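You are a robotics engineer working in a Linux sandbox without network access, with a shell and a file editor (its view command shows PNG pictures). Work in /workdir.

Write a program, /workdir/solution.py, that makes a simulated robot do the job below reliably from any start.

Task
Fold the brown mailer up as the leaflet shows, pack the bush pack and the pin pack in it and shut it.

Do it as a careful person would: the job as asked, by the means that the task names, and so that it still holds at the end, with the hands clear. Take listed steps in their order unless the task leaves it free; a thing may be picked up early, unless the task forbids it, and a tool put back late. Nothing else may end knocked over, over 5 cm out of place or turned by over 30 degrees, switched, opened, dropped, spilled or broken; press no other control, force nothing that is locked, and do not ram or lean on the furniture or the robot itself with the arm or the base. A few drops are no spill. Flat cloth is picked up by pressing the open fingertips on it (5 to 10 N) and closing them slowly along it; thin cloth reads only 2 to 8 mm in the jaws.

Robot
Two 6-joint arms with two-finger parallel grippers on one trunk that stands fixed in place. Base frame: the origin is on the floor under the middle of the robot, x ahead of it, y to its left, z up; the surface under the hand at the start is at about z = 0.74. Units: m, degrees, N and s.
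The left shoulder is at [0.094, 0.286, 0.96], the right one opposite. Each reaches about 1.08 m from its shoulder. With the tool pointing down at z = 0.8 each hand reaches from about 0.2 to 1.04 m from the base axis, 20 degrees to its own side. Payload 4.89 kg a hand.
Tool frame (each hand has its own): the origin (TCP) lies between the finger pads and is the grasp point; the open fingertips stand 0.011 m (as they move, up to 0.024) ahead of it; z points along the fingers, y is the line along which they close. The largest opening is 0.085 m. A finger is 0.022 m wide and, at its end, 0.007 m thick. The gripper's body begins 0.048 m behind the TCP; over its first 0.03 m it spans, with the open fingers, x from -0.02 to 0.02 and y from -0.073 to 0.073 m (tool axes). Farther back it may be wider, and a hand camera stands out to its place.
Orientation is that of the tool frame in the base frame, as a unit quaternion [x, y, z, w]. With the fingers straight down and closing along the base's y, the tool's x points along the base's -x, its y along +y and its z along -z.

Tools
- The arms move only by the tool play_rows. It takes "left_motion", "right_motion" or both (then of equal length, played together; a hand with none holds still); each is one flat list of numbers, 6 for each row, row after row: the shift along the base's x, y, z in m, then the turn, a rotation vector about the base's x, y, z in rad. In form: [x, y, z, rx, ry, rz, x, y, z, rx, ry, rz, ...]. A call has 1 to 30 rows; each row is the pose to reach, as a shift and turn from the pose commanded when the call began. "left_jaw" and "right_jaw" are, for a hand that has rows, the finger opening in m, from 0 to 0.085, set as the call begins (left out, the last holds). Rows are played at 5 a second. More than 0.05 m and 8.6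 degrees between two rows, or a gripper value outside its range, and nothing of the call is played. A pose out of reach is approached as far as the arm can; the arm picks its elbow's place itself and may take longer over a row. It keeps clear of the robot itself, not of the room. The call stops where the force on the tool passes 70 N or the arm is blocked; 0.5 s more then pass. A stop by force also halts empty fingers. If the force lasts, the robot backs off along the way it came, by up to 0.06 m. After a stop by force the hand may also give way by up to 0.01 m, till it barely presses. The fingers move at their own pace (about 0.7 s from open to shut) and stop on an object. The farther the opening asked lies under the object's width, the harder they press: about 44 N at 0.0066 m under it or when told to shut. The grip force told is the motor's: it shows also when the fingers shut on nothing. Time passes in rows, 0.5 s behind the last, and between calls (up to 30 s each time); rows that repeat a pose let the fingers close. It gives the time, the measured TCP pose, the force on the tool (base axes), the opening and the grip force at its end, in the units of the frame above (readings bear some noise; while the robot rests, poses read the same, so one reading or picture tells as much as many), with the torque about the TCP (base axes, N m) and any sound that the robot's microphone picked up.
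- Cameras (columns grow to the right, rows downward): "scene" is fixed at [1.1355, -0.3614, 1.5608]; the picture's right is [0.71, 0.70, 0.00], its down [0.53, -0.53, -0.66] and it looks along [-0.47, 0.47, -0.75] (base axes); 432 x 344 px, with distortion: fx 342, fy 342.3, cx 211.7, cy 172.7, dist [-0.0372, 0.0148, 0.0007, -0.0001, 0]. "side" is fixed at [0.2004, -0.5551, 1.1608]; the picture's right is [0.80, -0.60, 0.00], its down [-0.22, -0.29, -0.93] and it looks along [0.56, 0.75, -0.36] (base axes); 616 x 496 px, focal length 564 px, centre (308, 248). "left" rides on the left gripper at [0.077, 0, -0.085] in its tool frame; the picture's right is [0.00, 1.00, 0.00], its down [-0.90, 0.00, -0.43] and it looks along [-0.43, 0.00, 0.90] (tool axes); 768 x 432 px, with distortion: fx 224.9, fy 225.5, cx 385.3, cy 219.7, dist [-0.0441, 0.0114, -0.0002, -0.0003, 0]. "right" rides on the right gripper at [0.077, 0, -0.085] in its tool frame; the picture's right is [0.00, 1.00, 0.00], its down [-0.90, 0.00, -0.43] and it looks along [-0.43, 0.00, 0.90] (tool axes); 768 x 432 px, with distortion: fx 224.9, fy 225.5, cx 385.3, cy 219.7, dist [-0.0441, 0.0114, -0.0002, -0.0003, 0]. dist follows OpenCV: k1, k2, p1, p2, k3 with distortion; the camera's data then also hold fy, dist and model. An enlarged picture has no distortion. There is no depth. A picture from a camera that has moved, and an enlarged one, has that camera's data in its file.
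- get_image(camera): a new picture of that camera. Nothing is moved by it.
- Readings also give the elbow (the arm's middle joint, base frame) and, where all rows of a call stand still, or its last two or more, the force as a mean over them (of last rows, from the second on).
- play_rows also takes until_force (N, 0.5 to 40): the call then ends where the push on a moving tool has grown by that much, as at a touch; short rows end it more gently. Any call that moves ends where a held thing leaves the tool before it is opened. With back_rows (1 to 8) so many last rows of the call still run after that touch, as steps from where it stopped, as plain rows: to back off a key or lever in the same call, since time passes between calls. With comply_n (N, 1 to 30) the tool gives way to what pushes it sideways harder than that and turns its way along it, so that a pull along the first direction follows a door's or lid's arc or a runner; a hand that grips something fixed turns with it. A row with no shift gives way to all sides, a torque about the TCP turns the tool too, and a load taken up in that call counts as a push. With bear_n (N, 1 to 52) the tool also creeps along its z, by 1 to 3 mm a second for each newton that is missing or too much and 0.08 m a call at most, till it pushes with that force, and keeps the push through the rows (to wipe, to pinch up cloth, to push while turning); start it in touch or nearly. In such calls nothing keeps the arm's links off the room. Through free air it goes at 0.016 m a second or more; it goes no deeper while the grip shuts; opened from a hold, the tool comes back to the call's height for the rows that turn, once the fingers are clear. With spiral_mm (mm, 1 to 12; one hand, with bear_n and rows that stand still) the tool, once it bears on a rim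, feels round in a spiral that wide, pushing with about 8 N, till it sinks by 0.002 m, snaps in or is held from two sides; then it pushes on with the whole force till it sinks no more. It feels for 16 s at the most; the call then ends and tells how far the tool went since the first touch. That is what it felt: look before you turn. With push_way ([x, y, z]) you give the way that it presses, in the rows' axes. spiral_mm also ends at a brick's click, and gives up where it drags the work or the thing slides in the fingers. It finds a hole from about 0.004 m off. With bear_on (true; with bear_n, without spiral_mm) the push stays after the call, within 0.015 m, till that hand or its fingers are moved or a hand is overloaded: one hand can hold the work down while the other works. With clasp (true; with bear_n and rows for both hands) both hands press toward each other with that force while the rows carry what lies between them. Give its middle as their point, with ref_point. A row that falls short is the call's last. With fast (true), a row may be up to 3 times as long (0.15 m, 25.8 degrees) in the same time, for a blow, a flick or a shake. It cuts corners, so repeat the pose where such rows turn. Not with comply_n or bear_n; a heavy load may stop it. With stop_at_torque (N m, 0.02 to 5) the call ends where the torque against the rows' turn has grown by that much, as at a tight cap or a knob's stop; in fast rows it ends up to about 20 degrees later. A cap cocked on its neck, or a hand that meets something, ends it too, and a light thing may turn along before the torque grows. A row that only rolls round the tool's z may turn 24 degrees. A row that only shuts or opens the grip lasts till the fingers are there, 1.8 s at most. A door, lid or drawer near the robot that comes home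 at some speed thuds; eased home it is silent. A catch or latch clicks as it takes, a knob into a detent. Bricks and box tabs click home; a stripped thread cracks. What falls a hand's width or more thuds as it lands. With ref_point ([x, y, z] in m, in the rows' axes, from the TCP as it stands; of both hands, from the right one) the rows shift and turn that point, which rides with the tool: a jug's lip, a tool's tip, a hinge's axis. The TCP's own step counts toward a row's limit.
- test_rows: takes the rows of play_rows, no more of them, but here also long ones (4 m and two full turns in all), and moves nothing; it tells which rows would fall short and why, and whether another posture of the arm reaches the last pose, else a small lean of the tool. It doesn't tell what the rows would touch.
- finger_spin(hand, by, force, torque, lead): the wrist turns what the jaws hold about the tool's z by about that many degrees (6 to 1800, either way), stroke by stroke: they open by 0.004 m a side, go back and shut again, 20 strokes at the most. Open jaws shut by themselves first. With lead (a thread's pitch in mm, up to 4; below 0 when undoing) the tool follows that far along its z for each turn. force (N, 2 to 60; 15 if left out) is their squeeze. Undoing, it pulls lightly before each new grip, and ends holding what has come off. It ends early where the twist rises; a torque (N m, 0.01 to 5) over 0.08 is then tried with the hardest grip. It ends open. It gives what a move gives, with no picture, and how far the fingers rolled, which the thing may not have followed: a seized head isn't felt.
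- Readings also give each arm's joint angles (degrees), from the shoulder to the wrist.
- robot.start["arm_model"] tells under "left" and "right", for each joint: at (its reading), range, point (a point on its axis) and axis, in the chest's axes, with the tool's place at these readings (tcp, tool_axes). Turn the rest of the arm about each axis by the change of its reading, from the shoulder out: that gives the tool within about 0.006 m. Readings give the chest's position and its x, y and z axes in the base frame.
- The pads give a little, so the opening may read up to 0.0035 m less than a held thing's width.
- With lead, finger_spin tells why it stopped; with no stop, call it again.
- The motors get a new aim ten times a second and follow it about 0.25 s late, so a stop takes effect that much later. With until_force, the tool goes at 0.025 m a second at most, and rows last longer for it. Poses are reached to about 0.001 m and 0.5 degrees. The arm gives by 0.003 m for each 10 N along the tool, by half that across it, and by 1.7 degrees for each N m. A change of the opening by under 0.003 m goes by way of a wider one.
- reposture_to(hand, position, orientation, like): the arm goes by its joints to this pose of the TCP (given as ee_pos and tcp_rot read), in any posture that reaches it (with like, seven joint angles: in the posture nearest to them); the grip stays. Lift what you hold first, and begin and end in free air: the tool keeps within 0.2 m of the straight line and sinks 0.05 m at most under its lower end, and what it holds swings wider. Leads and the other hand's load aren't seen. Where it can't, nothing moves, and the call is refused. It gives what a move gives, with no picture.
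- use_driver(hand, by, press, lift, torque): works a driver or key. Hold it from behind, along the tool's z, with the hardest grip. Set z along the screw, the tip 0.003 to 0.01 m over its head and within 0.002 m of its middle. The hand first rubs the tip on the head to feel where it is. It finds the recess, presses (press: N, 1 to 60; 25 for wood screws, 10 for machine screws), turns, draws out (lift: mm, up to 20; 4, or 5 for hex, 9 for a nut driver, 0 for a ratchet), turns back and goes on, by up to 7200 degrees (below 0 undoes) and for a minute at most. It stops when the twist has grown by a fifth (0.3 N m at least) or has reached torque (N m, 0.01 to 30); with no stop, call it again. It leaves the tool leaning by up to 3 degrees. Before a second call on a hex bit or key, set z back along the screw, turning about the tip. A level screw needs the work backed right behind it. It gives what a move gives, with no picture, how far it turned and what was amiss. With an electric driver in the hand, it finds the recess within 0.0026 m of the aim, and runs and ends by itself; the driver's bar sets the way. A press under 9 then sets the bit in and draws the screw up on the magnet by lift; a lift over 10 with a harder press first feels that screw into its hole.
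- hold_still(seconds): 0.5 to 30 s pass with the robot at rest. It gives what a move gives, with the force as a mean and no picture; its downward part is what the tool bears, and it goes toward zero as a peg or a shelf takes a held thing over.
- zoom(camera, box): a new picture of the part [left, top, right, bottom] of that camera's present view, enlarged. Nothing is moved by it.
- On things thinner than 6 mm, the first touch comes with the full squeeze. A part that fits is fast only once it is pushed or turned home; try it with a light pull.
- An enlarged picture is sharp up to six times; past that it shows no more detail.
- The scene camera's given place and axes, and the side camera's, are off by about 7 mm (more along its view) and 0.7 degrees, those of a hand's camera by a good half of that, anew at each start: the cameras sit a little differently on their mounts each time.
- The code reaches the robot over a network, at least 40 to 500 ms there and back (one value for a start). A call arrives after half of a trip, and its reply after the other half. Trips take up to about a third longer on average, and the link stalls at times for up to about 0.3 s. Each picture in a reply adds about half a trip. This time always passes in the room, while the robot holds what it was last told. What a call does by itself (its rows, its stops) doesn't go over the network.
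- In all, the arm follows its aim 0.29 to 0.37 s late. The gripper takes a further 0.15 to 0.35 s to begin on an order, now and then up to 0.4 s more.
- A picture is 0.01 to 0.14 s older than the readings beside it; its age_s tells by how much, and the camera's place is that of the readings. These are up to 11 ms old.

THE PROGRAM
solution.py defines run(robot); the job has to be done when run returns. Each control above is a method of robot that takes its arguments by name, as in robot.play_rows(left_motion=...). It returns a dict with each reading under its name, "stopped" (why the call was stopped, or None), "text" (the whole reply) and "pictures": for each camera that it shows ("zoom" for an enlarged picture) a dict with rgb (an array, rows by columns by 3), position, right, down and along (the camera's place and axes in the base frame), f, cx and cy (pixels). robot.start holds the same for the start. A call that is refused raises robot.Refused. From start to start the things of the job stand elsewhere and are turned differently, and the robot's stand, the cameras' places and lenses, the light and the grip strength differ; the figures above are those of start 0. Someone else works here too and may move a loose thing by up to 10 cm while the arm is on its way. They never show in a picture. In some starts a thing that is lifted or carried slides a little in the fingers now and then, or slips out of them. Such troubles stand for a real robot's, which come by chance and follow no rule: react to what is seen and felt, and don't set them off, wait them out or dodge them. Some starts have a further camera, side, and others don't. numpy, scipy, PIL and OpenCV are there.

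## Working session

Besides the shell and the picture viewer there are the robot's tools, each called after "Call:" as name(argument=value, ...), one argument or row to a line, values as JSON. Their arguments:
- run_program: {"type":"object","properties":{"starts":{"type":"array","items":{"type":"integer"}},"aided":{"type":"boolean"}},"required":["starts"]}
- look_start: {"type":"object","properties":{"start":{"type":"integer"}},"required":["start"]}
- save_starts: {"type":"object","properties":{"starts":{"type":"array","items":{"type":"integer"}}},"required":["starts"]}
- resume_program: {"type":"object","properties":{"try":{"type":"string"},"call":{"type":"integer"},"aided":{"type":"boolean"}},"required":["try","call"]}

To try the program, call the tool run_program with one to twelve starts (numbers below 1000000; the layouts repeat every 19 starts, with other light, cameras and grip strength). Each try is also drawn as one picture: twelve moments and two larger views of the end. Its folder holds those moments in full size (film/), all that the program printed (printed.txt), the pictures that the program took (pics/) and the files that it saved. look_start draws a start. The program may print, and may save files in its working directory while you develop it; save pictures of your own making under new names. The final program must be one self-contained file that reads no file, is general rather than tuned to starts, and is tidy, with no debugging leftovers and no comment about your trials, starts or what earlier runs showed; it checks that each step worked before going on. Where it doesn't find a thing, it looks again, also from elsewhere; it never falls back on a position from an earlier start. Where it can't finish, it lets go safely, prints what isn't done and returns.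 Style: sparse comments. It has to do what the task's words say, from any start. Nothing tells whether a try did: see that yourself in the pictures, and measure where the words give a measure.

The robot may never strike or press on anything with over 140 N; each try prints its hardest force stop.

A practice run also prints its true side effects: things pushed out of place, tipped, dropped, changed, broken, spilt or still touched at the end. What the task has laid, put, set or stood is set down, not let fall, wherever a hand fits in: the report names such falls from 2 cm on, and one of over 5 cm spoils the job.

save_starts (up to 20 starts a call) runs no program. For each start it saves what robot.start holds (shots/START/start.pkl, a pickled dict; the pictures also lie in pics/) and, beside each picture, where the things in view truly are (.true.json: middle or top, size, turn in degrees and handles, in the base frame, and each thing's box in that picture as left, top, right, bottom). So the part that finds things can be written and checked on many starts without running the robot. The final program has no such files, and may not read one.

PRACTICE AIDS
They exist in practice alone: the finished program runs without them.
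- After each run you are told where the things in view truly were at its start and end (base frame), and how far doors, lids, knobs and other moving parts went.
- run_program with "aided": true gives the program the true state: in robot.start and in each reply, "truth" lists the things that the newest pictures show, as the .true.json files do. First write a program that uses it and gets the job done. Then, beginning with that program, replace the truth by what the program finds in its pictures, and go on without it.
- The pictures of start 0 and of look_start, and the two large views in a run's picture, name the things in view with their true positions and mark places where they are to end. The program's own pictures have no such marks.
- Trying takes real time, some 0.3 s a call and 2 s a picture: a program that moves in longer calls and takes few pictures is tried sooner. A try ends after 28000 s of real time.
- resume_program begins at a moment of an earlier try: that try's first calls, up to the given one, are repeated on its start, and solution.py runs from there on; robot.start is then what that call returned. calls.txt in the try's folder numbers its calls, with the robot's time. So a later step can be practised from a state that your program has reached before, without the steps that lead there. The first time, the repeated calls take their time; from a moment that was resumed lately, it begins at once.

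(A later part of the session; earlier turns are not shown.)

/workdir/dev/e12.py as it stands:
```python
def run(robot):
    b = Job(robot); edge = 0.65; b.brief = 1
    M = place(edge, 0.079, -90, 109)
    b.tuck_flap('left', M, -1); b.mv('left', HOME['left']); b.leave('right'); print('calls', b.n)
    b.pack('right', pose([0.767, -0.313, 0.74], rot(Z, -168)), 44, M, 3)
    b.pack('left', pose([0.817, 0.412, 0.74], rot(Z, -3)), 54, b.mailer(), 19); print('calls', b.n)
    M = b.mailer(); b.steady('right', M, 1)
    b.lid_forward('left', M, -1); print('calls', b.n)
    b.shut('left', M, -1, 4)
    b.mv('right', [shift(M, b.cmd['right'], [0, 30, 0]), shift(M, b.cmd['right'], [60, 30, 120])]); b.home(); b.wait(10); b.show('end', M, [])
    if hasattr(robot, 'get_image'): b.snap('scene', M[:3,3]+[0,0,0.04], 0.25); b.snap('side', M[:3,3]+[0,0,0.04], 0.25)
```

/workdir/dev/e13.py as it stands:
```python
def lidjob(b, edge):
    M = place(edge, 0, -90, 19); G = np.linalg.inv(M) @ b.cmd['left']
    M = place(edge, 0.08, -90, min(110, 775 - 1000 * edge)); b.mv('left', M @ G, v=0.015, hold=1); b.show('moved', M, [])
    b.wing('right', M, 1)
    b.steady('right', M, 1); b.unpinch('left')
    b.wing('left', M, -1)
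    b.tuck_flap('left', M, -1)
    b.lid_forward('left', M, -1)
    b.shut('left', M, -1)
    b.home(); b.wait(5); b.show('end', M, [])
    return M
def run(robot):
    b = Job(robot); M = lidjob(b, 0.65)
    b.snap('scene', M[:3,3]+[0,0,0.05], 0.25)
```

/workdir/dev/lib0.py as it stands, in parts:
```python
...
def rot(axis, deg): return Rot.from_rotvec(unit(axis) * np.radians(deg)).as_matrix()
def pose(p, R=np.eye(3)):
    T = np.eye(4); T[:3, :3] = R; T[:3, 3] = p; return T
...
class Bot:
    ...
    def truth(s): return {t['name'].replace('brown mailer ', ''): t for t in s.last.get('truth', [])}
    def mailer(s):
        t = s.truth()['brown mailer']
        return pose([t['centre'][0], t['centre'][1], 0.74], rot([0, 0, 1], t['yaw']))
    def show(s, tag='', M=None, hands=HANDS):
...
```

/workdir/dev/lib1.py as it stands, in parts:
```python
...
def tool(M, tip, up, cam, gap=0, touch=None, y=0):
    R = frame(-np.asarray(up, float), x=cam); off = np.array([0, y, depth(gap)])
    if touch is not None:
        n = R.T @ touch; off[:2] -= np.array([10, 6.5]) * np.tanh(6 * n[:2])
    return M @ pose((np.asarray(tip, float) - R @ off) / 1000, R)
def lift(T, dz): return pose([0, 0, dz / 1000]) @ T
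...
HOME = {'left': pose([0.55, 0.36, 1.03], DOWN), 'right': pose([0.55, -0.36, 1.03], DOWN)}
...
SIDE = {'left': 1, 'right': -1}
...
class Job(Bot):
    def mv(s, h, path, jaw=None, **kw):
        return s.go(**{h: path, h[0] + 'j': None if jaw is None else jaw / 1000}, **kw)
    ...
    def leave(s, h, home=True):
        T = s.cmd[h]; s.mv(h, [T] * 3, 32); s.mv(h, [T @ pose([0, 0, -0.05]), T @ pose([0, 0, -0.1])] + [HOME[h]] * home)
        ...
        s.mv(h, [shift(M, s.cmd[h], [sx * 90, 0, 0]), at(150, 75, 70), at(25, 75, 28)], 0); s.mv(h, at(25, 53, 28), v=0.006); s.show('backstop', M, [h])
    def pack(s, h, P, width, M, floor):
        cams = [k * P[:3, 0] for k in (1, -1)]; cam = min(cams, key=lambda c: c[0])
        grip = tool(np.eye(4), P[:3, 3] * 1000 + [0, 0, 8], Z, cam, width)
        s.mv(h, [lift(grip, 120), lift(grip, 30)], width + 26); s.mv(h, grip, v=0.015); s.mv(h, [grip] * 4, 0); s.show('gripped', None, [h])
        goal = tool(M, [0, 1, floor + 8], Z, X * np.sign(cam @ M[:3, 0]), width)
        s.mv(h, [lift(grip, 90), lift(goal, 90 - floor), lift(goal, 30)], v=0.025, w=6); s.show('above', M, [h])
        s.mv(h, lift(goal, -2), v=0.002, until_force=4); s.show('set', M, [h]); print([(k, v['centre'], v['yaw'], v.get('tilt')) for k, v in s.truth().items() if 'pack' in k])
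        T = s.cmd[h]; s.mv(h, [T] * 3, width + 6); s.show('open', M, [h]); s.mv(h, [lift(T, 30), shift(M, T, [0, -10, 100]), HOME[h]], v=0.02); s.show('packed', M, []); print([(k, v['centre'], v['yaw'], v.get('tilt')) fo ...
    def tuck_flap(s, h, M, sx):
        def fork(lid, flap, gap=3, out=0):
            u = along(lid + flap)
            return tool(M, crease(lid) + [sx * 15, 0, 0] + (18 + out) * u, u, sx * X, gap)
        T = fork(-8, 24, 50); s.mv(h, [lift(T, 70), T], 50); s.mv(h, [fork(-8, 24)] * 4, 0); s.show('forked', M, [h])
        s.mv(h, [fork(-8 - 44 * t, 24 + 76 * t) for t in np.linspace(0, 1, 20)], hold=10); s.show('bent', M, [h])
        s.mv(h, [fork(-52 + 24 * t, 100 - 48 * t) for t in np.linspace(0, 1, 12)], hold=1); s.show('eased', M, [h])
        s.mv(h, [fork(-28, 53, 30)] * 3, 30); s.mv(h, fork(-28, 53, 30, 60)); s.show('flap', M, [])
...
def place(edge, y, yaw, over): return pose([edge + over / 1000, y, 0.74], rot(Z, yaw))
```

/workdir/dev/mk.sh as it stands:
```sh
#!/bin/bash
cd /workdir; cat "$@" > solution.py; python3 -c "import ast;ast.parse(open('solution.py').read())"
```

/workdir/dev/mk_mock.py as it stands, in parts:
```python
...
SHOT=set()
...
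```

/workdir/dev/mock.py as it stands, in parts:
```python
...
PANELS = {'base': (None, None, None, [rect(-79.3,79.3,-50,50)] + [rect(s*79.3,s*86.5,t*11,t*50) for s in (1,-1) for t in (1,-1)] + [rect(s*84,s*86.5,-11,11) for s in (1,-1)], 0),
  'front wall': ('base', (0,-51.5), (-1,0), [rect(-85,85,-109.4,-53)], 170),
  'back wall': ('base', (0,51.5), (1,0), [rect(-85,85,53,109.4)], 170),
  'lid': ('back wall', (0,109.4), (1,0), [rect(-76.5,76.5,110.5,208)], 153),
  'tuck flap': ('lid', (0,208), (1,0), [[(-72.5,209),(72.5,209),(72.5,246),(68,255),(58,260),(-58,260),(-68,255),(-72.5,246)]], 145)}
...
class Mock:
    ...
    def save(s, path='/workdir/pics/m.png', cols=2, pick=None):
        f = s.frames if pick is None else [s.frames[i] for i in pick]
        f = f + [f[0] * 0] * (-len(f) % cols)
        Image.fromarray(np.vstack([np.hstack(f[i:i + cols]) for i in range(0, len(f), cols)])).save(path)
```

View /workdir/runs/025_start8/film.png

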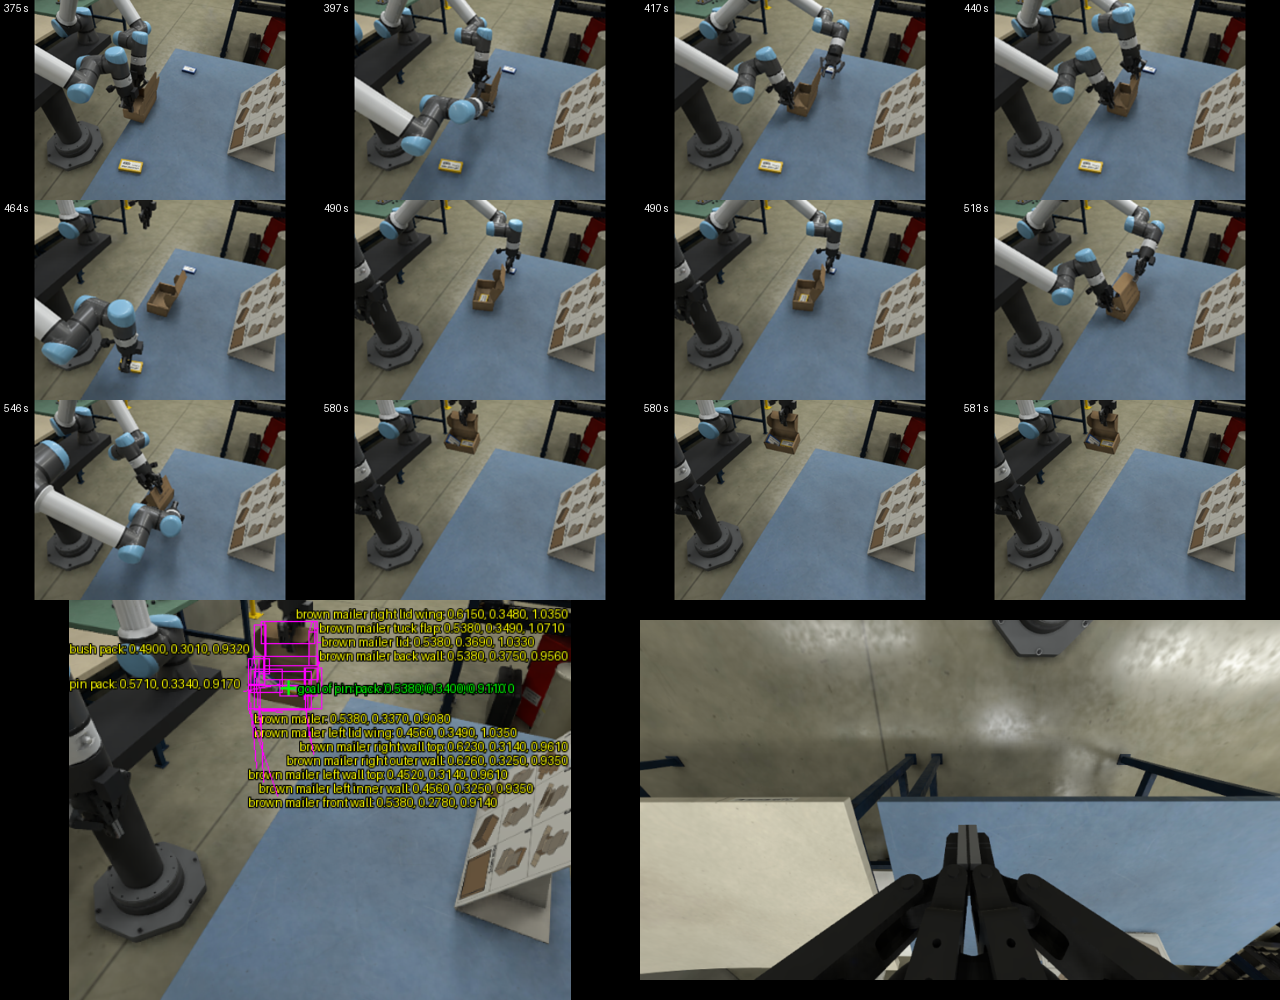

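```bash
cd /workdir && cat dev/mock.py; cat dev/t6.py; cat dev/t5.py
```

```text
import mujoco, numpy as np, pickle, cv2, sys
from scipy.spatial.transform import Rotation as Rot
from scipy.spatial import ConvexHull
from PIL import Image
HANDS = ('left', 'right')
AM = pickle.load(open('/workdir/shots/0/start.pkl', 'rb'))['arm_model']
def fk(h, q, full=False):
    a = AM[h]; T = np.eye(4); pts = []; axs = []
    for i in (0, 1, 3, 4, 5, 6):
        p = np.array(a['point'][i]) + [0, 0, 0.96]; w = np.array(a['axis'][i]); w = w / np.linalg.norm(w)
        pts.append(T[:3, :3] @ p + T[:3, 3]); axs.append(T[:3, :3] @ w)
        R = Rot.from_rotvec(w * np.radians(q[i] - a['at'][i])).as_matrix()
        S = np.eye(4); S[:3, :3] = R; S[:3, 3] = p - R @ p; T = T @ S
    E = np.eye(4); E[:3, :3] = np.array(a['tool_axes']).T; E[:3, 3] = np.array(a['tcp']) + [0, 0, 0.96]
    T = T @ E
    return (T, pts, axs) if full else T
def ik(h, q, G, n=12):
    q = np.array(q, float); rg = np.array(AM[h]['range']); idx = [0, 1, 3, 4, 5, 6]
    for _ in range(n):
        T, pts, axs = fk(h, q, True)
        e = np.r_[G[:3, 3] - T[:3, 3], 0.2 * Rot.from_matrix(G[:3, :3] @ T[:3, :3].T).as_rotvec()]
        if np.linalg.norm(e) < 2e-4: break
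        J = np.array([np.r_[np.cross(w, T[:3, 3] - p), 0.2 * w] for p, w in zip(pts, axs)]).T
        q[idx] += np.degrees(np.clip(J.T @ np.linalg.solve(J @ J.T + 2e-5 * np.eye(6), e), -0.3, 0.3))
        q = np.clip(q, rg[:, 0], rg[:, 1])
    return q, np.linalg.norm(e)
def links(h, q):
    T, p, w = fk(h, q, True); z = T[:3, 2]; t = T[:3, 3]
    w2 = t - 0.242 * z; w1c = p[4]
    side = np.sign((p[3] - w1c) @ w[3]) * w[3]
    e = p[2] + w[2] * ((p[3] - p[2]) @ w[2])
    d = (w2 - w1c) / np.linalg.norm(w2 - w1c)
    return [(p[2], p[1] + w[1] * ((p[2] - p[1]) @ w[1]), 0.055), (e, p[3], 0.045), (p[3], w1c + side * 0.0, 0.045), (w1c - d * 0.02, w2, 0.04), (w2 - z * 0.015, t - z * 0.14, 0.04)]
def segd(a, b, c, d):
    t = np.linspace(0, 1, 12)[:, None]; P = a + t * (b - a); u = d - c
    s = np.clip((P - c) @ u / (u @ u + 1e-12), 0, 1)[:, None]
    return np.linalg.norm(P - c - s * u, axis=1).min()
def mirror(P): return [(-x, y) for x, y in P]
def flipy(P): return [(x, -y) for x, y in P]
EAR = [(86.5,55),(128,55),(132,59),(132,92),(108,106),(86.5,107)]
WING = [(78,111),(87,113),(100,122),(112,135),(125,153),(125,184),(78,200)]
def rect(x0, x1, y0, y1): return [(x0,y0),(x1,y0),(x1,y1),(x0,y1)]
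PANELS = {'base': (None, None, None, [rect(-79.3,79.3,-50,50)] + [rect(s*79.3,s*86.5,t*11,t*50) for s in (1,-1) for t in (1,-1)] + [rect(s*84,s*86.5,-11,11) for s in (1,-1)], 0),
  'front wall': ('base', (0,-51.5), (-1,0), [rect(-85,85,-109.4,-53)], 170),
  'back wall': ('base', (0,51.5), (1,0), [rect(-85,85,53,109.4)], 170),
  'lid': ('back wall', (0,109.4), (1,0), [rect(-76.5,76.5,110.5,208)], 153),
  'tuck flap': ('lid', (0,208), (1,0), [[(-72.5,209),(72.5,209),(72.5,246),(68,255),(58,260),(-58,260),(-68,255),(-72.5,246)]], 145)}
for n, s in (('right', 1), ('left', -1)):
    m = (lambda P: P) if s > 0 else mirror
    PANELS[n + ' front ear'] = ('front wall', (s*85,-81), (0,-s), [m(flipy(EAR))], 52)
    PANELS[n + ' back ear'] = ('back wall', (s*85,81), (0,-s), [m(EAR)], 52)
    PANELS[n + ' lid wing'] = ('lid', (s*76.5,155), (0,-s), [m(WING)], 89)
    PANELS[n + ' outer wall'] = ('base', (s*88,0), (0,-s), [m(rect(88.5,146,-52.7,52.7))], 103)
    PANELS[n + ' wall top'] = (n + ' outer wall', (s*146,0), (0,-s), [m(rect(146,153,-48.5,48.5))], 97)
    PANELS[n + ' inner wall'] = (n + ' wall top', (s*153,0), (0,-s), [m([(153,-48.3),(209,-45.5),(209,45.5),(153,48.3)])], 97)
def depth(g): return 0.024 - 0.0572 + np.sqrt(0.0575**2 - (g / 2 - 0.0057)**2)
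class Refused(Exception): pass
class Mock:
    Refused = Refused
    def __init__(s, xy=(0.72, 0.0), yaw=-90, edge=0.66, sett=0.555, packs=((0.8, 0.4, 0), (0.8, -0.4, 0)), angles={}, hands=None, limit=95):
        s.edge = edge; s.sett = sett; s.meshes = {}
        def mesh(name, V): s.meshes[name] = np.array(V); return '<geom name="%s" type="mesh" mesh="%s" %%s/>' % (name, name)
        def body(n):
            par, pv, ax, polys, _ = PANELS[n]; o = np.array(pv or (0, 0)); po = np.array(PANELS[par][1] or (0, 0)) if par else o
            x = '<body name="%s" pos="%f %f 0">' % (n, *((o - po) / 1000)) if par else '<body name="base" pos="%f %f 0.7415" euler="0 0 %f"><freejoint/>' % (*xy, yaw)
            top = limit if 'top' in n else 178
            if par: x += '<joint name="%s" axis="%f %f 0" armature="2e-5" damping="0.002" range="-120 %f" solreflimit="0.004 1"/>' % (n, *ax, top)
            for i, P in enumerate(polys):
                x += mesh('%s#%d' % (n, i), [((a - o[0]) / 1000, (b - o[1]) / 1000, z) for a, b in P for z in (-0.0015, 0.0015)]) % 'density="200" friction="0.4"'
            return x + ''.join(body(k) for k, v in PANELS.items() if v[0] == n) + '</body>'
        card = body('base'); hx = ''; act = ''; eq = ''
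        def box(x0, x1, y0, y1, z0, z1): return [(a / 1000, b / 1000, c / 1000) for a in (x0, x1) for b in (y0, y1) for c in (z0, z1)]
        def prism(yz, hw): return [(x / 1000, y / 1000, z / 1000) for y, z in yz for x in (-hw, hw)]
        def cyl(r, z0, z1): return [(r / 1000 * np.cos(a), r / 1000 * np.sin(a), z / 1000) for a in np.arange(12) * np.pi / 6 for z in (z0, z1)]
        for k, h in enumerate(HANDS):
            G = 'contype="%d" conaffinity="%d" friction="0.7" mass="0.02"' % (2 << k, 7 - (2 << k))
            hx += '<body name="%s" gravcomp="1">' % h
            for a, ax in zip('xyz', np.eye(3)):
                hx += '<joint name="%s%s" type="slide" axis="%f %f %f" armature="2" damping="150"/>' % (h, a, *ax); act += '<position joint="%s%s" kp="3000"/>' % (h, a)
            for a, ax in zip('abc', np.eye(3)):
                hx += '<joint name="%s%s" axis="%f %f %f" armature="0.02" damping="1.6"/>' % (h, a, *ax); act += '<position joint="%s%s" kp="34"/>' % (h, a)
            hx += '<inertial pos="0 0 0" mass="0.1" diaginertia="0.001 0.001 0.001"/><body name="%s tool" gravcomp="1" quat="0 0 1 0">' % h
            hx += mesh(h + ' palm', prism([(20,-50.5),(-20,-50.5),(42,-85),(-42,-85),(37,-106),(-37,-106)], 12)) % G
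            hx += mesh(h + ' body', cyl(38, -104, -205)) % G + mesh(h + ' sidebox', box(-55, -30, -15, 15, -122, -84)) % G + mesh(h + ' camera', box(64, 98, -14, 14, -117, -84)) % G + mesh(h + ' bracket', box(36, 70, -6, 6, -126, -104)) % G
            for sg, nm in ((1, 'p'), (-1, 'n')):
                hx += '<body name="%s finger%s" gravcomp="1"><joint name="%s%s" type="slide" axis="0 %d 0" armature="0.5" damping="%d" range="-0.001 0.0428"/><joint name="%s%sz" type="slide" axis="0 0 1" armature="0.2"/>' % (h, nm, h, nm, sg, 250, h, nm)
                pad = [(x / 1000, sg * y / 1000, z / 1000) for y in (0, 6.5) for x, z in ((11,-13.5),(-11,-13.5),(11,21),(-11,21),(9,24),(-9,24))]
                hx += mesh(h + ' pad' + nm, pad) % G
                hx += mesh(h + ' back' + nm, prism([(sg * y, z) for y, z in ((6.5,17.5),(11,17.5),(12.7,14.5),(12.7,-20),(6.5,-20))], 7)) % G
                hx += mesh(h + ' heel' + nm, prism([(sg * y, z) for y, z in ((1.5,-17),(12,-14),(28,-21),(31,-27),(27,-33),(2,-26))], 13)) % G + '</body>'
                for part in ('coupler', 'link'):
                    L = 24.7 if part == 'coupler' else 29
                    hx += '<geom name="%s %s%s" type="box" size="%f 0.006 %f" %s/>' % (h, part, nm, 0.017 if part == 'coupler' else 0.019, (L + 5) / 1000, G)
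                    s.meshes['%s %s%s' % (h, part, nm)] = np.array(box(-17, 17, -6, 6, -L - 5, L + 5))
                y = np.linspace(0, 0.0425, 20); c = np.polyfit(y, [depth(2 * v) - 0.024 for v in y], 4)[::-1]
                eq += '<joint joint1="%s%sz" joint2="%s%s" polycoef="%s" solref="0.003 1" solimp="0.99 0.999 0.001"/>' % (h, nm, h, nm, ' '.join(map(str, c)))
            eq += '<joint joint1="%sp" joint2="%sn" solref="0.003 1" solimp="0.99 0.999 0.001"/>' % (h, h)
            act += '<position joint="%sp" kp="26000" forcerange="-88 88"/>' % h
            hx += '</body></body>'
        px = ''
        for nm, (x, y, a), sz in zip(('bush pack', 'pin pack'), packs, ((41, 27, 8), (46, 22, 8))):
            px += '<body name="%s" pos="%f %f 0.748" euler="0 0 %f"><freejoint/>%s</body>' % (nm, x, y, a, mesh(nm, box(-sz[0], sz[0], -sz[1], sz[1], -8, 8)) % 'mass="0.06" friction="0.4"')
        assets = ''.join('<mesh name="%s" vertex="%s"/>' % (n, ' '.join('%.6f' % v for v in V.ravel())) for n, V in s.meshes.items() if 'coupler' not in n and 'link' not in n)
        xml = '''<mujoco><option timestep="0.001" integrator="implicitfast" cone="elliptic" impratio="10" noslip_iterations="4"><flag midphase="disable" multiccd="enable"/></option>
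<default><geom solref="0.003 1" solimp="0.95 0.99 0.001"/></default><asset>%s</asset><worldbody>
<geom name="table" type="box" size="0.375 0.6 0.015" pos="%f 0 0.725" friction="0.4"/>%s%s%s</worldbody><equality>%s</equality><actuator>%s</actuator></mujoco>''' % (assets, edge + 0.375, card, hx, px, eq, act)
        s.m = m = mujoco.MjModel.from_xml_string(xml); s.d = d = mujoco.MjData(m)
        s.names = [n for n in PANELS if n != 'base']
        s.qa = np.array([m.joint(n).qposadr[0] for n in s.names]); s.jid = np.array([m.joint(n).id for n in s.names])
        s.len = np.array([PANELS[n][4] for n in s.names]) / 170.
        s.mx = np.full(len(s.names), 8.3); s.c = np.zeros(len(s.names)); s.lock = np.zeros(len(s.names), bool)
        for n, (now, mx) in angles.items():
            i = s.names.index(n); d.qpos[s.qa[i]] = np.radians(now); s.mx[i] = mx; s.c[i] = now - 8; s.lock[i] = mx == 90
        s.cmd = {}; s.aim = {}; s.q = {}; s.jaw = {}; s.jawnow = {}; s.eul = {}
        for k, h in enumerate(HANDS):
            T = np.eye(4); T[:3, :3] = np.diag([-1., 1, -1]); T[:3, 3] = [0.6, 0.3 - 0.6 * k, 1.02]
            s.q[h], _ = ik(h, AM[h]['at'], T, 50)
            s.cmd[h] = T; s.aim[h] = np.r_[T[:3, 3], 0, 0, 0]; s.eul[h] = np.zeros(3); s.jaw[h] = s.jawnow[h] = 0.085
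            a = m.joint(h + 'x').qposadr[0]; d.qpos[a:a + 6] = s.aim[h]
            for nm in 'pn': d.qpos[m.joint(h + nm).qposadr[0]] = 0.0425; d.qpos[m.joint(h + nm + 'z').qposadr[0]] = -0.013
        s.frames = []; s.touch = {}; s.warn = set(); s.F = {h: np.zeros(3) for h in HANDS}; s.ncall = 0; s.film = None; s.lastfilm = 0
        for _ in range(20): s.tick()
        s.start = s.reply(None); s.start['arm_model'] = AM
    def tick(s, goal={}):
        m, d = s.m, s.d
        q = np.degrees(d.qpos[s.qa]); s.mx = np.maximum(s.mx, abs(q)); R = 0.42 * s.mx + 4.6 + 8.65
        s.c = np.where(s.lock, 90, np.clip(s.c, q - R, q + R)); k = np.where(s.lock, 3, s.len * np.interp(s.mx, [8, 140], [0.13, 0.18]) / np.radians(R))
        m.jnt_stiffness[s.jid] = k; m.qpos_spring[s.qa] = np.radians(s.c); m.dof_frictionloss[m.jnt_dofadr[s.jid]] = 0.02 * s.len
        for k, h in enumerate(HANDS):
            T = goal.get(h, s.cmd[h]); e = Rot.from_matrix(T[:3, :3] @ np.diag([-1., 1, -1])).as_euler('XYZ')
            e = e + 2 * np.pi * np.round((s.eul[h] - e) / 2 / np.pi); s.eul[h] = e
            s.aim[h] += (np.r_[T[:3, 3], e] - s.aim[h]) * 0.2
            s.jawnow[h] += np.clip(s.jaw[h] - s.jawnow[h], -0.0024, 0.0024)
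            d.ctrl[7 * k:7 * k + 6] = s.aim[h]; d.ctrl[7 * k + 6] = s.jawnow[h] / 2
            y = d.qpos[m.joint(h + 'p').qposadr[0]]; dz = depth(2 * y) - 0.024
            A = np.array([0.0245 + y, -0.0265 + dz]); th = np.interp(y, [0, 0.0175, 0.0425], [0.66, 0.33, -0.1])
            B = A + 0.0494 * np.array([np.sin(th), -np.cos(th)]); C = np.array([0.007 + y, -0.0205 + dz]); D = np.array([0.013, -0.078])
            for sg, nm in ((1, 'p'), (-1, 'n')):
                for part, (u, v) in (('coupler', (A, B)), ('link', (C, D))):
                    g = m.geom('%s %s%s' % (h, part, nm)); c = (u + v) / 2; an = -np.arctan2(sg * (u - v)[0], (u - v)[1])
                    g.pos = [0, sg * c[0], c[1]]; g.quat = [np.cos(an / 2), np.sin(an / 2), 0, 0]; m.geom_sameframe[g.id] = 0
        mujoco.mj_step(m, d, 20)
        F = {h: np.zeros(3) for h in HANDS}; f = np.zeros(6)
        for i in range(d.ncon):
            c = d.contact[i]; n = [m.geom(g).name for g in (c.geom1, c.geom2)]
            hand = [x.split()[0] if m.geom_contype[g] > 1 else None for x, g in zip(n, (c.geom1, c.geom2))]
            if hand[0] or hand[1]:
                mujoco.mj_contactForce(m, d, i, f); w = c.frame.reshape(3, 3).T @ f[:3]
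                if hand[0]: F[hand[0]] -= w
                if hand[1]: F[hand[1]] += w
                if hand[1] and not hand[0]: n = n[::-1]
                key = n[0][0].upper() + '.' + n[0].split()[1].rstrip('pn') + '>' + ''.join(x[0] for x in n[1].split('#')[0].split())
                if f[0] > 0.05: s.touch[key] = max(s.touch.get(key, 0), f[0])
        for h in HANDS: s.F[h] += (F[h] - s.F[h]) * 0.4
        if s.film and d.time - s.lastfilm > s.film: s.lastfilm = d.time; s.shot()
    def tool(s, h):
        b = s.d.body(h + ' tool'); T = np.eye(4); T[:3, :3] = b.xmat.reshape(3, 3); T[:3, 3] = b.xpos; return T
    def reply(s, stopped):
        r = dict(stopped=stopped, time_s=s.d.time, pictures={})
        for h in HANDS:
            T = s.tool(h); r[h + '_ee_pos'] = T[:3, 3].tolist(); r[h + '_tcp_rot'] = Rot.from_matrix(T[:3, :3]).as_quat().tolist()
            r[h + '_wrist_force'] = s.F[h].tolist(); r[h + '_finger_gap'] = max(0, 2 * s.d.joint(h + 'p').qpos[0]); r[h + '_joint angles'] = list(s.q[h]); r[h + '_gripper_force'] = 0
        r['truth'] = [dict(name='brown mailer ' + n, now=float(np.degrees(s.d.qpos[a]))) for n, a in zip(s.names, s.qa)]
        for n, k in (('brown mailer', 'base'), ('bush pack', 'bush pack'), ('pin pack', 'pin pack')):
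            b = s.d.body(k); R = b.xmat.reshape(3, 3)
            r['truth'].append(dict(name=n, centre=np.round(b.xpos, 3).tolist(), yaw=round(float(np.degrees(np.arctan2(R[1, 0], R[0, 0]))), 0), tilt=int(round(np.degrees(np.arccos(min(1, R[2, 2])))))))
        r['text'] = stopped or 'time_s'
        return r
    def notes(s):
        out = ' '.join('%s:%.0f' % kv for kv in s.touch.items()) + ' ' + ' '.join(sorted(s.warn)); s.touch = {}; s.warn = set(); return out.strip()
    def check(s, goal):
        for h, T in goal.items():
            s.q[h], e = ik(h, s.q[h], T); rg = np.array(AM[h]['range'])
            if e > 0.002: s.warn.add('!REACH-' + h)
            for i in (1, 3, 4, 5, 6):
                if min(s.q[h][i] - rg[i, 0], rg[i, 1] - s.q[h][i]) < (15 if i == 3 else 5): s.warn.add('!lim%d-%s' % (i, h))
            if abs(np.sin(np.radians(s.q[h][5]))) < 0.25: s.warn.add('!sing-' + h)
        L = [links(h, s.q[h]) for h in HANDS]
        gap = min(segd(a, b, c, d) - r - t for a, b, r in L[0] for c, d, t in L[1])
        if gap < 0.02: s.warn.add('!arms<%d' % (10 * int(gap * 100 + 1)))
        for h, l in zip(HANDS, L):
            for a, b, r in l[1:4]:
                if min(p[2] - r if p[0] + r > s.edge else 9 for p in (a, b)) < 0.76: s.warn.add('!low-' + h)
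    def play_rows(s, left_motion=None, right_motion=None, left_jaw=None, right_jaw=None, until_force=None, **kw):
        s.ncall += 1
        rows = {h: np.reshape(v, (-1, 6)) for h, v in zip(HANDS, (left_motion, right_motion)) if v is not None}
        for h, j in zip(HANDS, (left_jaw, right_jaw)):
            if j is not None: assert h in rows and 0 <= j <= 0.085; s.jaw[h] = j
        C = {h: s.cmd[h].copy() for h in rows}; F0 = {h: s.F[h].copy() for h in rows}; stop = None
        def at(h, v):
            T = C[h].copy(); T[:3, 3] += v[:3]; T[:3, :3] = Rot.from_rotvec(v[3:]).as_matrix() @ T[:3, :3]; return T
        n = len(next(iter(rows.values()))); assert n <= 30
        for i in range(n):
            A = {h: s.cmd[h].copy() for h in rows}; B = {h: at(h, rows[h][i]) for h in rows}
            rv = {h: Rot.from_matrix(B[h][:3, :3] @ A[h][:3, :3].T).as_rotvec() for h in rows}
            dist = max(np.linalg.norm(B[h][:3, 3] - A[h][:3, 3]) for h in rows); ang = max(np.degrees(np.linalg.norm(v)) for v in rv.values())
            assert dist <= 0.05 and ang <= 8.6, (dist, ang)
            s.check(B); k = max(10, int(dist / 0.025 / 0.02)) if until_force else 10
            for j in range(k):
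                t = (j + 1) / k
                for h in rows:
                    T = A[h].copy(); T[:3, 3] += t * (B[h][:3, 3] - A[h][:3, 3]); T[:3, :3] = Rot.from_rotvec(t * rv[h]).as_matrix() @ T[:3, :3]; s.cmd[h] = T
                s.tick()
                for h in rows:
                    if np.linalg.norm(s.F[h]) > 70: stop = 'FORCE STOP ' + h
                    elif until_force and np.linalg.norm(s.F[h] - F0[h]) > until_force: stop = 'changed by as much'
                if stop: break
            if stop:
                for h in rows: s.cmd[h][:3, 3] = s.tool(h)[:3, 3]
                break
        for _ in range(35): s.tick()
        return s.reply(stop)
    def hold_still(s, seconds):
        for _ in range(int(seconds / 0.02)): s.tick()
        return s.reply(None)
    def zoom(s, **k): return s.reply(None)
    def shot(s, tag='', views=((-50, 30), (0, 5), (90, 5)), size=300, span=0.36):
        m, d = s.m, s.d; bb = d.body('base'); Rb = bb.xmat.reshape(3, 3); yaw = np.arctan2(Rb[1, 0], Rb[0, 0]); c0 = np.array([*bb.xpos[:2], 0.74 + span * 0.28])
        ims = []
        for az, el in views:
            az = np.radians(az - 90) + yaw; el = np.radians(el)
            v = np.array([np.cos(az) * np.cos(el), np.sin(az) * np.cos(el), np.sin(el)]); r = np.cross([0, 0, 1], v); r /= np.linalg.norm(r); u = np.cross(v, r)
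            im = np.full((size, size, 3), 235, np.uint8); Z = np.full((size, size), -9.); yy, xx = np.mgrid[:size, :size]
            def draw(V, col):
                P = np.stack([(V - c0) @ r / span * size + size / 2, size / 2 - (V - c0) @ u / span * size, (V - c0) @ v], 1)
                H = ConvexHull(V)
                for tri, eq in zip(H.simplices, H.equations):
                    nv = eq[:3] @ v
                    if nv < 0.01: continue
                    mask = np.zeros((size, size), np.uint8); cv2.fillConvexPoly(mask, np.round(P[tri, :2] * 16).astype(np.int32), 1, shift=4)
                    k = mask > 0; z = P[tri[0], 2] - ((xx[k] - P[tri[0], 0]) * (eq[:3] @ r) - (yy[k] - P[tri[0], 1]) * (eq[:3] @ u)) * span / size / nv
                    z = np.clip(z, P[tri, 2].min(), P[tri, 2].max()); f = z > Z[k]; k[k] = f; Z[k] = z[f]
                    im[k] = np.array(col) * (0.65 + 0.35 * (eq[:3] @ (0.5 * v + 0.75 * u + 0.42 * r)))
            draw(np.array([(x, y, z) for x in (s.edge, s.edge + 0.75) for y in (-0.6, 0.6) for z in (0.71, 0.74)]), (120, 150, 200))
            for n, V in s.meshes.items():
                g = m.geom(n)
                if g.type[0] == 7: b = d.body(int(g.bodyid[0])); W = V @ b.xmat.reshape(3, 3).T + b.xpos
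                else: W = V @ d.geom(n).xmat.reshape(3, 3).T + d.geom(n).xpos
                col = (255, 220, 40) if 'pack' in n else ((250, 170, 90) if 'ear' in n or 'wing' in n else (235, 215, 150) if 'inner' in n or 'tuck' in n else (215, 175, 125)) if '#' in n else (110, 170, 110) if n[0] == 'l' else (190, 110, 120)
                draw(W, col)
            for h in HANDS:
                for a, b, rr in links(h, s.q[h])[1:4]:
                    S = np.array([(1,0,0),(-1,0,0),(0,1,0),(0,-1,0),(0,0,1),(0,0,-1)] + [(x*.577,y*.577,z*.577) for x in (1,-1) for y in (1,-1) for z in (1,-1)]) * rr
                    draw(np.r_[a + S, b + S], (170, 200, 170) if h == 'left' else (210, 170, 175))
            im[(np.abs(cv2.Laplacian(Z, cv2.CV_64F)) > 0.006)] //= 2
            ims.append(im)
        im = np.hstack(ims); cv2.putText(im, '%s %.0fs' % (tag, d.time), (3, 14), 0, 0.5, (0, 0, 0)); s.frames.append(im)
    def save(s, path='/workdir/pics/m.png', cols=2, pick=None):
        f = s.frames if pick is None else [s.frames[i] for i in pick]
        f = f + [f[0] * 0] * (-len(f) % cols)
        Image.fromarray(np.vstack([np.hstack(f[i:i + cols]) for i in range(0, len(f), cols)])).save(path)
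exec(open('/workdir/dev/mk_mock.py').read())
A={n:(90,90) for n in PANELS if any(k in n for k in ('wall','ear'))}
A.update({'left lid wing':(92,160),'right lid wing':(92,160),'lid':(12,20),'tuck flap':(50,100)})
SHOT|=set(sys.argv[1:])
r=Mock(xy=(0.775,0.08),yaw=-90,edge=0.7,packs=((0.9,0.5,0),(0.9,-0.5,0)),angles=A)
b=Job(r); b.brief=1; M=place(0.7,0.08,-90,75); b.steady('right',M,1); b.shut('left',M,-1,4); r.save()
exec(open('/workdir/dev/mk_mock.py').read())
A={n:(90,90) for n in PANELS if any(k in n for k in ('wall','ear'))}
exec(open('/workdir/dev/e13.py').read())
if len(sys.argv)>1 and sys.argv[1]=='k':
    Bot.show=kinshow
    for edge in (0.5,0.55,0.6,0.65,0.7,0.72):
        r=Kin(edge); b=Job(r); b.pinch('left',place(edge,0,-90,19),-1); lidjob(b,edge); print(edge,r.log)
else:
    SHOT|=set(sys.argv[1:])
    r=Mock(xy=(0.669,0),yaw=-90,edge=0.65,packs=((0.9,0.5,0),(0.9,-0.5,0)),angles=A)
    b=Job(r); b.pinch("left",place(0.65,0,-90,19),-1); lidjob(b,0.65); r.save()
```

```bash
cd /workdir && cat dev/mk_mock.py; cat dev/vis.py; tail -60 runs/025_start8/calls.txt | cut -c1-150
```

```text
import sys,time; sys.path.insert(0,'/workdir/dev')
from mock import *
exec(open('/workdir/dev/lib0.py').read()); exec(open('/workdir/dev/lib1.py').read())
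_o=Bot.show
SHOT=set()
def show(s,tag='',*a):
    _o(s,tag,*a); n=s.r.notes()
    if n: print('     ',n)
    if tag in SHOT: s.r.shot(tag)
Bot.show=show
class Kin:
    Refused=Refused
    def __init__(s,edge):
        s.edge=edge; s.cmd={h:HOME[h].copy() for h in HANDS}; s.q={h:ik(h,AM[h]['at'],HOME[h],50)[0] for h in HANDS}; s.warn=set(); s.start=s.reply(); s.log=[]; s.tag=''; s.t=0
    def reply(s):
        r=dict(stopped=None,text='',time_s=0)
        for h in HANDS: r[h+'_ee_pos']=s.cmd[h][:3,3]; r[h+'_tcp_rot']=Rot.from_matrix(s.cmd[h][:3,:3]).as_quat(); r[h+'_finger_gap']=0; r[h+'_wrist_force']=[0,0,0]
        return r
    def hold_still(s,**k): return s.reply()
    def play_rows(s,left_motion=None,right_motion=None,**k):
        rows={h:np.reshape(v,(-1,6)) for h,v in zip(HANDS,(left_motion,right_motion)) if v is not None}; C={h:s.cmd[h].copy() for h in rows}
        for i in range(len(next(iter(rows.values())))):
            for h in rows: s.cmd[h]=pose(C[h][:3,3]+rows[h][i,:3],Rot.from_rotvec(rows[h][i,3:]).as_matrix()@C[h][:3,:3])
            Mock.check(s,{h:s.cmd[h] for h in rows})
        return s.reply()
def kinshow(s,tag='',*a):
    if s.r.warn: s.r.log.append(tag+':'+','.join(sorted(s.r.warn))); s.r.warn=set()
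import numpy as np, json, cv2, glob, sys
from PIL import Image
def load(f):
    c = json.load(open(f[:-4] + '.json')); c = {k: (np.array(v) if isinstance(v, list) else v) for k, v in c.items()}
    c['rgb'] = np.array(Image.open(f).convert('RGB')); return c
def project(c, P):
    d = P - c['position']; z = d @ c['along']; x = d @ c['right'] / z; y = d @ c['down'] / z
    if 'dist' in c:
        k1, k2, p1, p2, k3 = c['dist']; r = x * x + y * y; g = 1 + k1 * r + k2 * r * r + k3 * r ** 3
        x, y = x * g + 2 * p1 * x * y + p2 * (r + 2 * x * x), y * g + p1 * (r + 2 * y * y) + 2 * p2 * x * y
    return np.stack([c['cx'] + c['f'] * x, c['cy'] + c.get('fy', c['f']) * y], -1), z
def ortho(c, M, xr, yr, res, z=0.003):
    X, Y = np.meshgrid(np.arange(xr[0], xr[1], res), np.arange(yr[1], yr[0], -res))
    P = np.stack([X, Y, np.full_like(X, z)], -1) @ M[:3, :3].T + M[:3, 3]
    uv, d = project(c, P); uv = uv.astype(np.float32) - 0.5
    H, W = c['rgb'].shape[:2]
    ok = (d > 0) & (uv[..., 0] > 0) & (uv[..., 0] < W - 1) & (uv[..., 1] > 0) & (uv[..., 1] < H - 1)
    return cv2.remap(c['rgb'], uv[..., 0], uv[..., 1], cv2.INTER_LINEAR), ok
def sheet(fs, out, cols=3, size=None, label=True):
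    ims = [Image.open(f).convert('RGB') for f in fs]
    w, h = size or (max(i.width for i in ims), max(i.height for i in ims))
    W = Image.new('RGB', (w * cols, h * ((len(ims) + cols - 1) // cols)))
    for i, (im, f) in enumerate(zip(ims, fs)):
        im.thumbnail((w, h)); a = np.array(im)
        if label: cv2.putText(a, f.split('/')[-1][:-4], (4, 14), cv2.FONT_HERSHEY_SIMPLEX, 0.5, (255, 255, 0), 1)
        W.paste(Image.fromarray(a), (w * (i % cols), h * (i // cols)))
    W.save(out)
if __name__ == '__main__':
    cols = int(sys.argv[1]); w = int(sys.argv[2]); fs = sys.argv[3:]
    im = Image.open(fs[0]); sheet(fs, '/workdir/pics/s.png', cols, (w, int(w * im.height / im.width)))
140 417.5 s play_rows
141 422.0 s play_rows
142 423.6 s play_rows
143 427.1 s hold_still
144 428.7 s play_rows
145 430.4 s play_rows
146 432.2 s play_rows
147 438.4 s play_rows
148 439.9 s play_rows
149 446.8 s play_rows
150 450.1 s play_rows
151 451.5 s play_rows
152 452.6 s play_rows
153 455.8 s play_rows
154 457.6 s play_rows
155 461.4 s play_rows
156 464.1 s play_rows
157 465.3 s play_rows
158 467.4 s play_rows
159 472.8 s play_rows
160 474.3 s play_rows
161 476.1 s play_rows
162 482.8 s play_rows
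163 483.8 s play_rows
164 486.8 s play_rows
165 487.9 s play_rows
166 490.1 s play_rows
167 494.6 s play_rows
168 495.9 s play_rows
169 497.7 s play_rows
170 503.0 s play_rows
171 506.3 s play_rows
172 507.7 s play_rows
173 509.8 s play_rows
174 513.9 s play_rows
175 517.7 s play_rows
176 521.7 s play_rows
177 525.6 s play_rows
178 529.8 s play_rows
179 531.4 s play_rows
180 533.3 s play_rows
181 534.9 s play_rows
182 538.8 s play_rows
183 540.4 s play_rows
184 545.8 s play_rows
185 549.1 s play_rows
186 550.5 s play_rows
187 553.3 s play_rows
188 554.6 s play_rows
189 556.9 s play_rows
190 561.2 s play_rows
191 563.0 s play_rows
192 564.3 s play_rows
193 566.0 s play_rows
194 569.6 s play_rows
195 580.1 s hold_still
196 580.2 s get_image
197 580.4 s zoom
198 580.5 s get_image
199 580.6 s zoom
```

```bash
cd /workdir && python3 - <<'E'
s=open('dev/lib1.py').read()
a=s.index("    def pack(s"); b=s.index("    def tuck_flap")
s=s[:a]+'''    def pack(s, h, P, width, M, floor):
        cams = [k * P[:3, 0] for k in (1, -1)]; cam = min(cams, key=lambda c: c[0])
        grip = tool(np.eye(4), P[:3, 3] * 1000 + [0, 0, 7], Z, cam, width)
        s.mv(h, [lift(grip, 120), lift(grip, 30)], width + 26); s.mv(h, grip, v=0.015); s.mv(h, [grip] * 4, 0); s.show('gripped', None, [h])
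        at = lambda x, y, z: tool(M, [x, y, z], Z, X * np.sign(cam @ M[:3, 0]), width)
        s.mv(h, [lift(grip, 110), at(-SIDE[h] * 200, -80, 110), at(0, -80, 110), at(0, -12, 85), at(0, -4, 65), at(0, 0, floor + 27)], v=0.025, w=6, hold=1); s.show('above', M, [h])
        s.mv(h, at(0, 0, floor + 5), v=0.002, until_force=4); s.show('set', M, [h]); print([(k, v['centre'], v['yaw'], v.get('tilt')) for k, v in s.truth().items() if 'pack' in k])
        T = s.cmd[h]; s.mv(h, [T] * 3, width + 8); s.show('open', M, [h]); s.mv(h, [at(0, -4, 65), at(0, -12, 85), at(0, -80, 110), at(-SIDE[h] * 200, -80, 130), HOME[h]], v=0.025); s.show('packed', M, []); print([(k, v['centre'], v['yaw'], v.get('tilt')) for k, v in s.truth().items() if 'pack' in k])
'''+s[b:]
open('dev/lib1.py','w').write(s)
s=open('dev/e12.py').read()
s=s.replace("    b.tuck_flap('left', M, -1); b.mv('left', HOME['left']); b.leave('right'); print('calls', b.n)\n","")
open('dev/e12.py','w').write(s)
E
dev/mk.sh dev/lib0.py dev/lib1.py dev/e12.py
cat > dev/t7.py <<'E'
exec(open('/workdir/dev/mk_mock.py').read())
A={n:(90,90) for n in PANELS if any(k in n for k in ('wall','ear'))}
A.update({'left lid wing':(92,160),'right lid wing':(92,160),'lid':(-17,45),'tuck flap':(50,100)})
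SHOT|=set(sys.argv[1:])
r=Mock(xy=(0.76,0.08),yaw=-90,edge=0.65,packs=((0.817,0.412,-3),(0.767,-0.313,-168)),angles=A)
r.c[r.names.index('lid')]=-17
b=Job(r); b.brief=1; M=place(0.65,0.08,-90,110)
b.pack('right', pose([0.767, -0.313, 0.74], rot(Z, -168)), 44, M, 3)
b.pack('left', pose([0.817, 0.412, 0.74], rot(Z, -3)), 54, b.mailer(), 19)
if SHOT: r.save()
E
python3 dev/t7.py
```

```text
[gripped] 6s llw=92 l=-20 rlw=92 tf=49 box[0.76, 0.08, 0.742] -90.0 t0 |r p767.0,-313.0,768.9 F0.0,-0.0,0.0 g43.8
      R.pad>pp:11
[above] 13s llw=92 l=-20 rlw=92 tf=49 box[0.759, 0.08, 0.742] -90.0 t0 |r p-0.0,-0.0,51.7 F0.0,0.0,-0.6 g43.8
      R.pad>pp:11
[set] 16s llw=92 l=-18 rlw=92 tf=48 box[0.76, 0.08, 0.741] -90.0 t0 |r p-0.0,-0.4,37.2 F-0.0,-0.4,-0.1 g43.8 touch
      R.pad>pp:11 R.coupler>l:2 R.coupler>fw:1 R.coupler>bw:1
[('bush pack', [0.817, 0.412, 0.748], -3.0, 0), ('pin pack', [0.76, 0.08, 0.756], -90.0, 0)]
[open] 17s llw=92 l=-17 rlw=92 tf=48 box[0.762, 0.08, 0.742] -90.0 t0 |r p0.0,-0.5,37.7 F0.0,-0.8,1.3 g52.0
      R.coupler>fw:0 R.coupler>bw:0 R.coupler>l:1 R.pad>pp:11 R.heel>l:0 R.heel>fw:1
[packed] 24s llw=92 l=-18 rlw=92 tf=48 box[0.764, 0.08, 0.742] -90.0 t0
      R.coupler>l:2 R.heel>fw:0
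[('bush pack', [0.817, 0.412, 0.748], -3.0, 0), ('pin pack', [0.762, 0.08, 0.751], -90.0, 0)]
[gripped] 29s llw=92 l=-18 rlw=92 tf=48 |l p817.0,412.0,767.2 F-0.0,0.0,0.1 g53.8
      L.pad>bp:11
[above] 37s llw=92 l=-18 rlw=92 tf=48 |l p0.0,-0.0,66.0 F0.0,0.0,-0.6 g53.8
      L.pad>bp:11
[set] 40s llw=92 l=-21 rlw=92 tf=48 box[0.764, 0.08, 0.741] -90.0 t0 |l p0.0,-0.4,46.3 F0.1,-1.1,6.4 g53.8
      L.pad>bp:11 L.coupler>l:1
[('bush pack', [0.764, 0.08, 0.767], -90.0, 0), ('pin pack', [0.762, 0.08, 0.751], -90.0, 0)]
[open] 41s llw=92 l=-20 rlw=92 tf=48 box[0.764, 0.08, 0.745] -90.0 t4 |l p-0.0,-0.3,44.7 F-0.0,-0.8,1.4 g62.0
      L.coupler>l:1 L.pad>bp:11 L.heel>fw:1
[packed] 47s llw=92 l=-19 rlw=92 tf=48 box[0.768, 0.08, 0.742] -90.0 t0
      L.heel>fw:0 L.coupler>l:1
[('bush pack', [0.768, 0.08, 0.767], -90.0, 0), ('pin pack', [0.766, 0.08, 0.751], -90.0, 0)]
```

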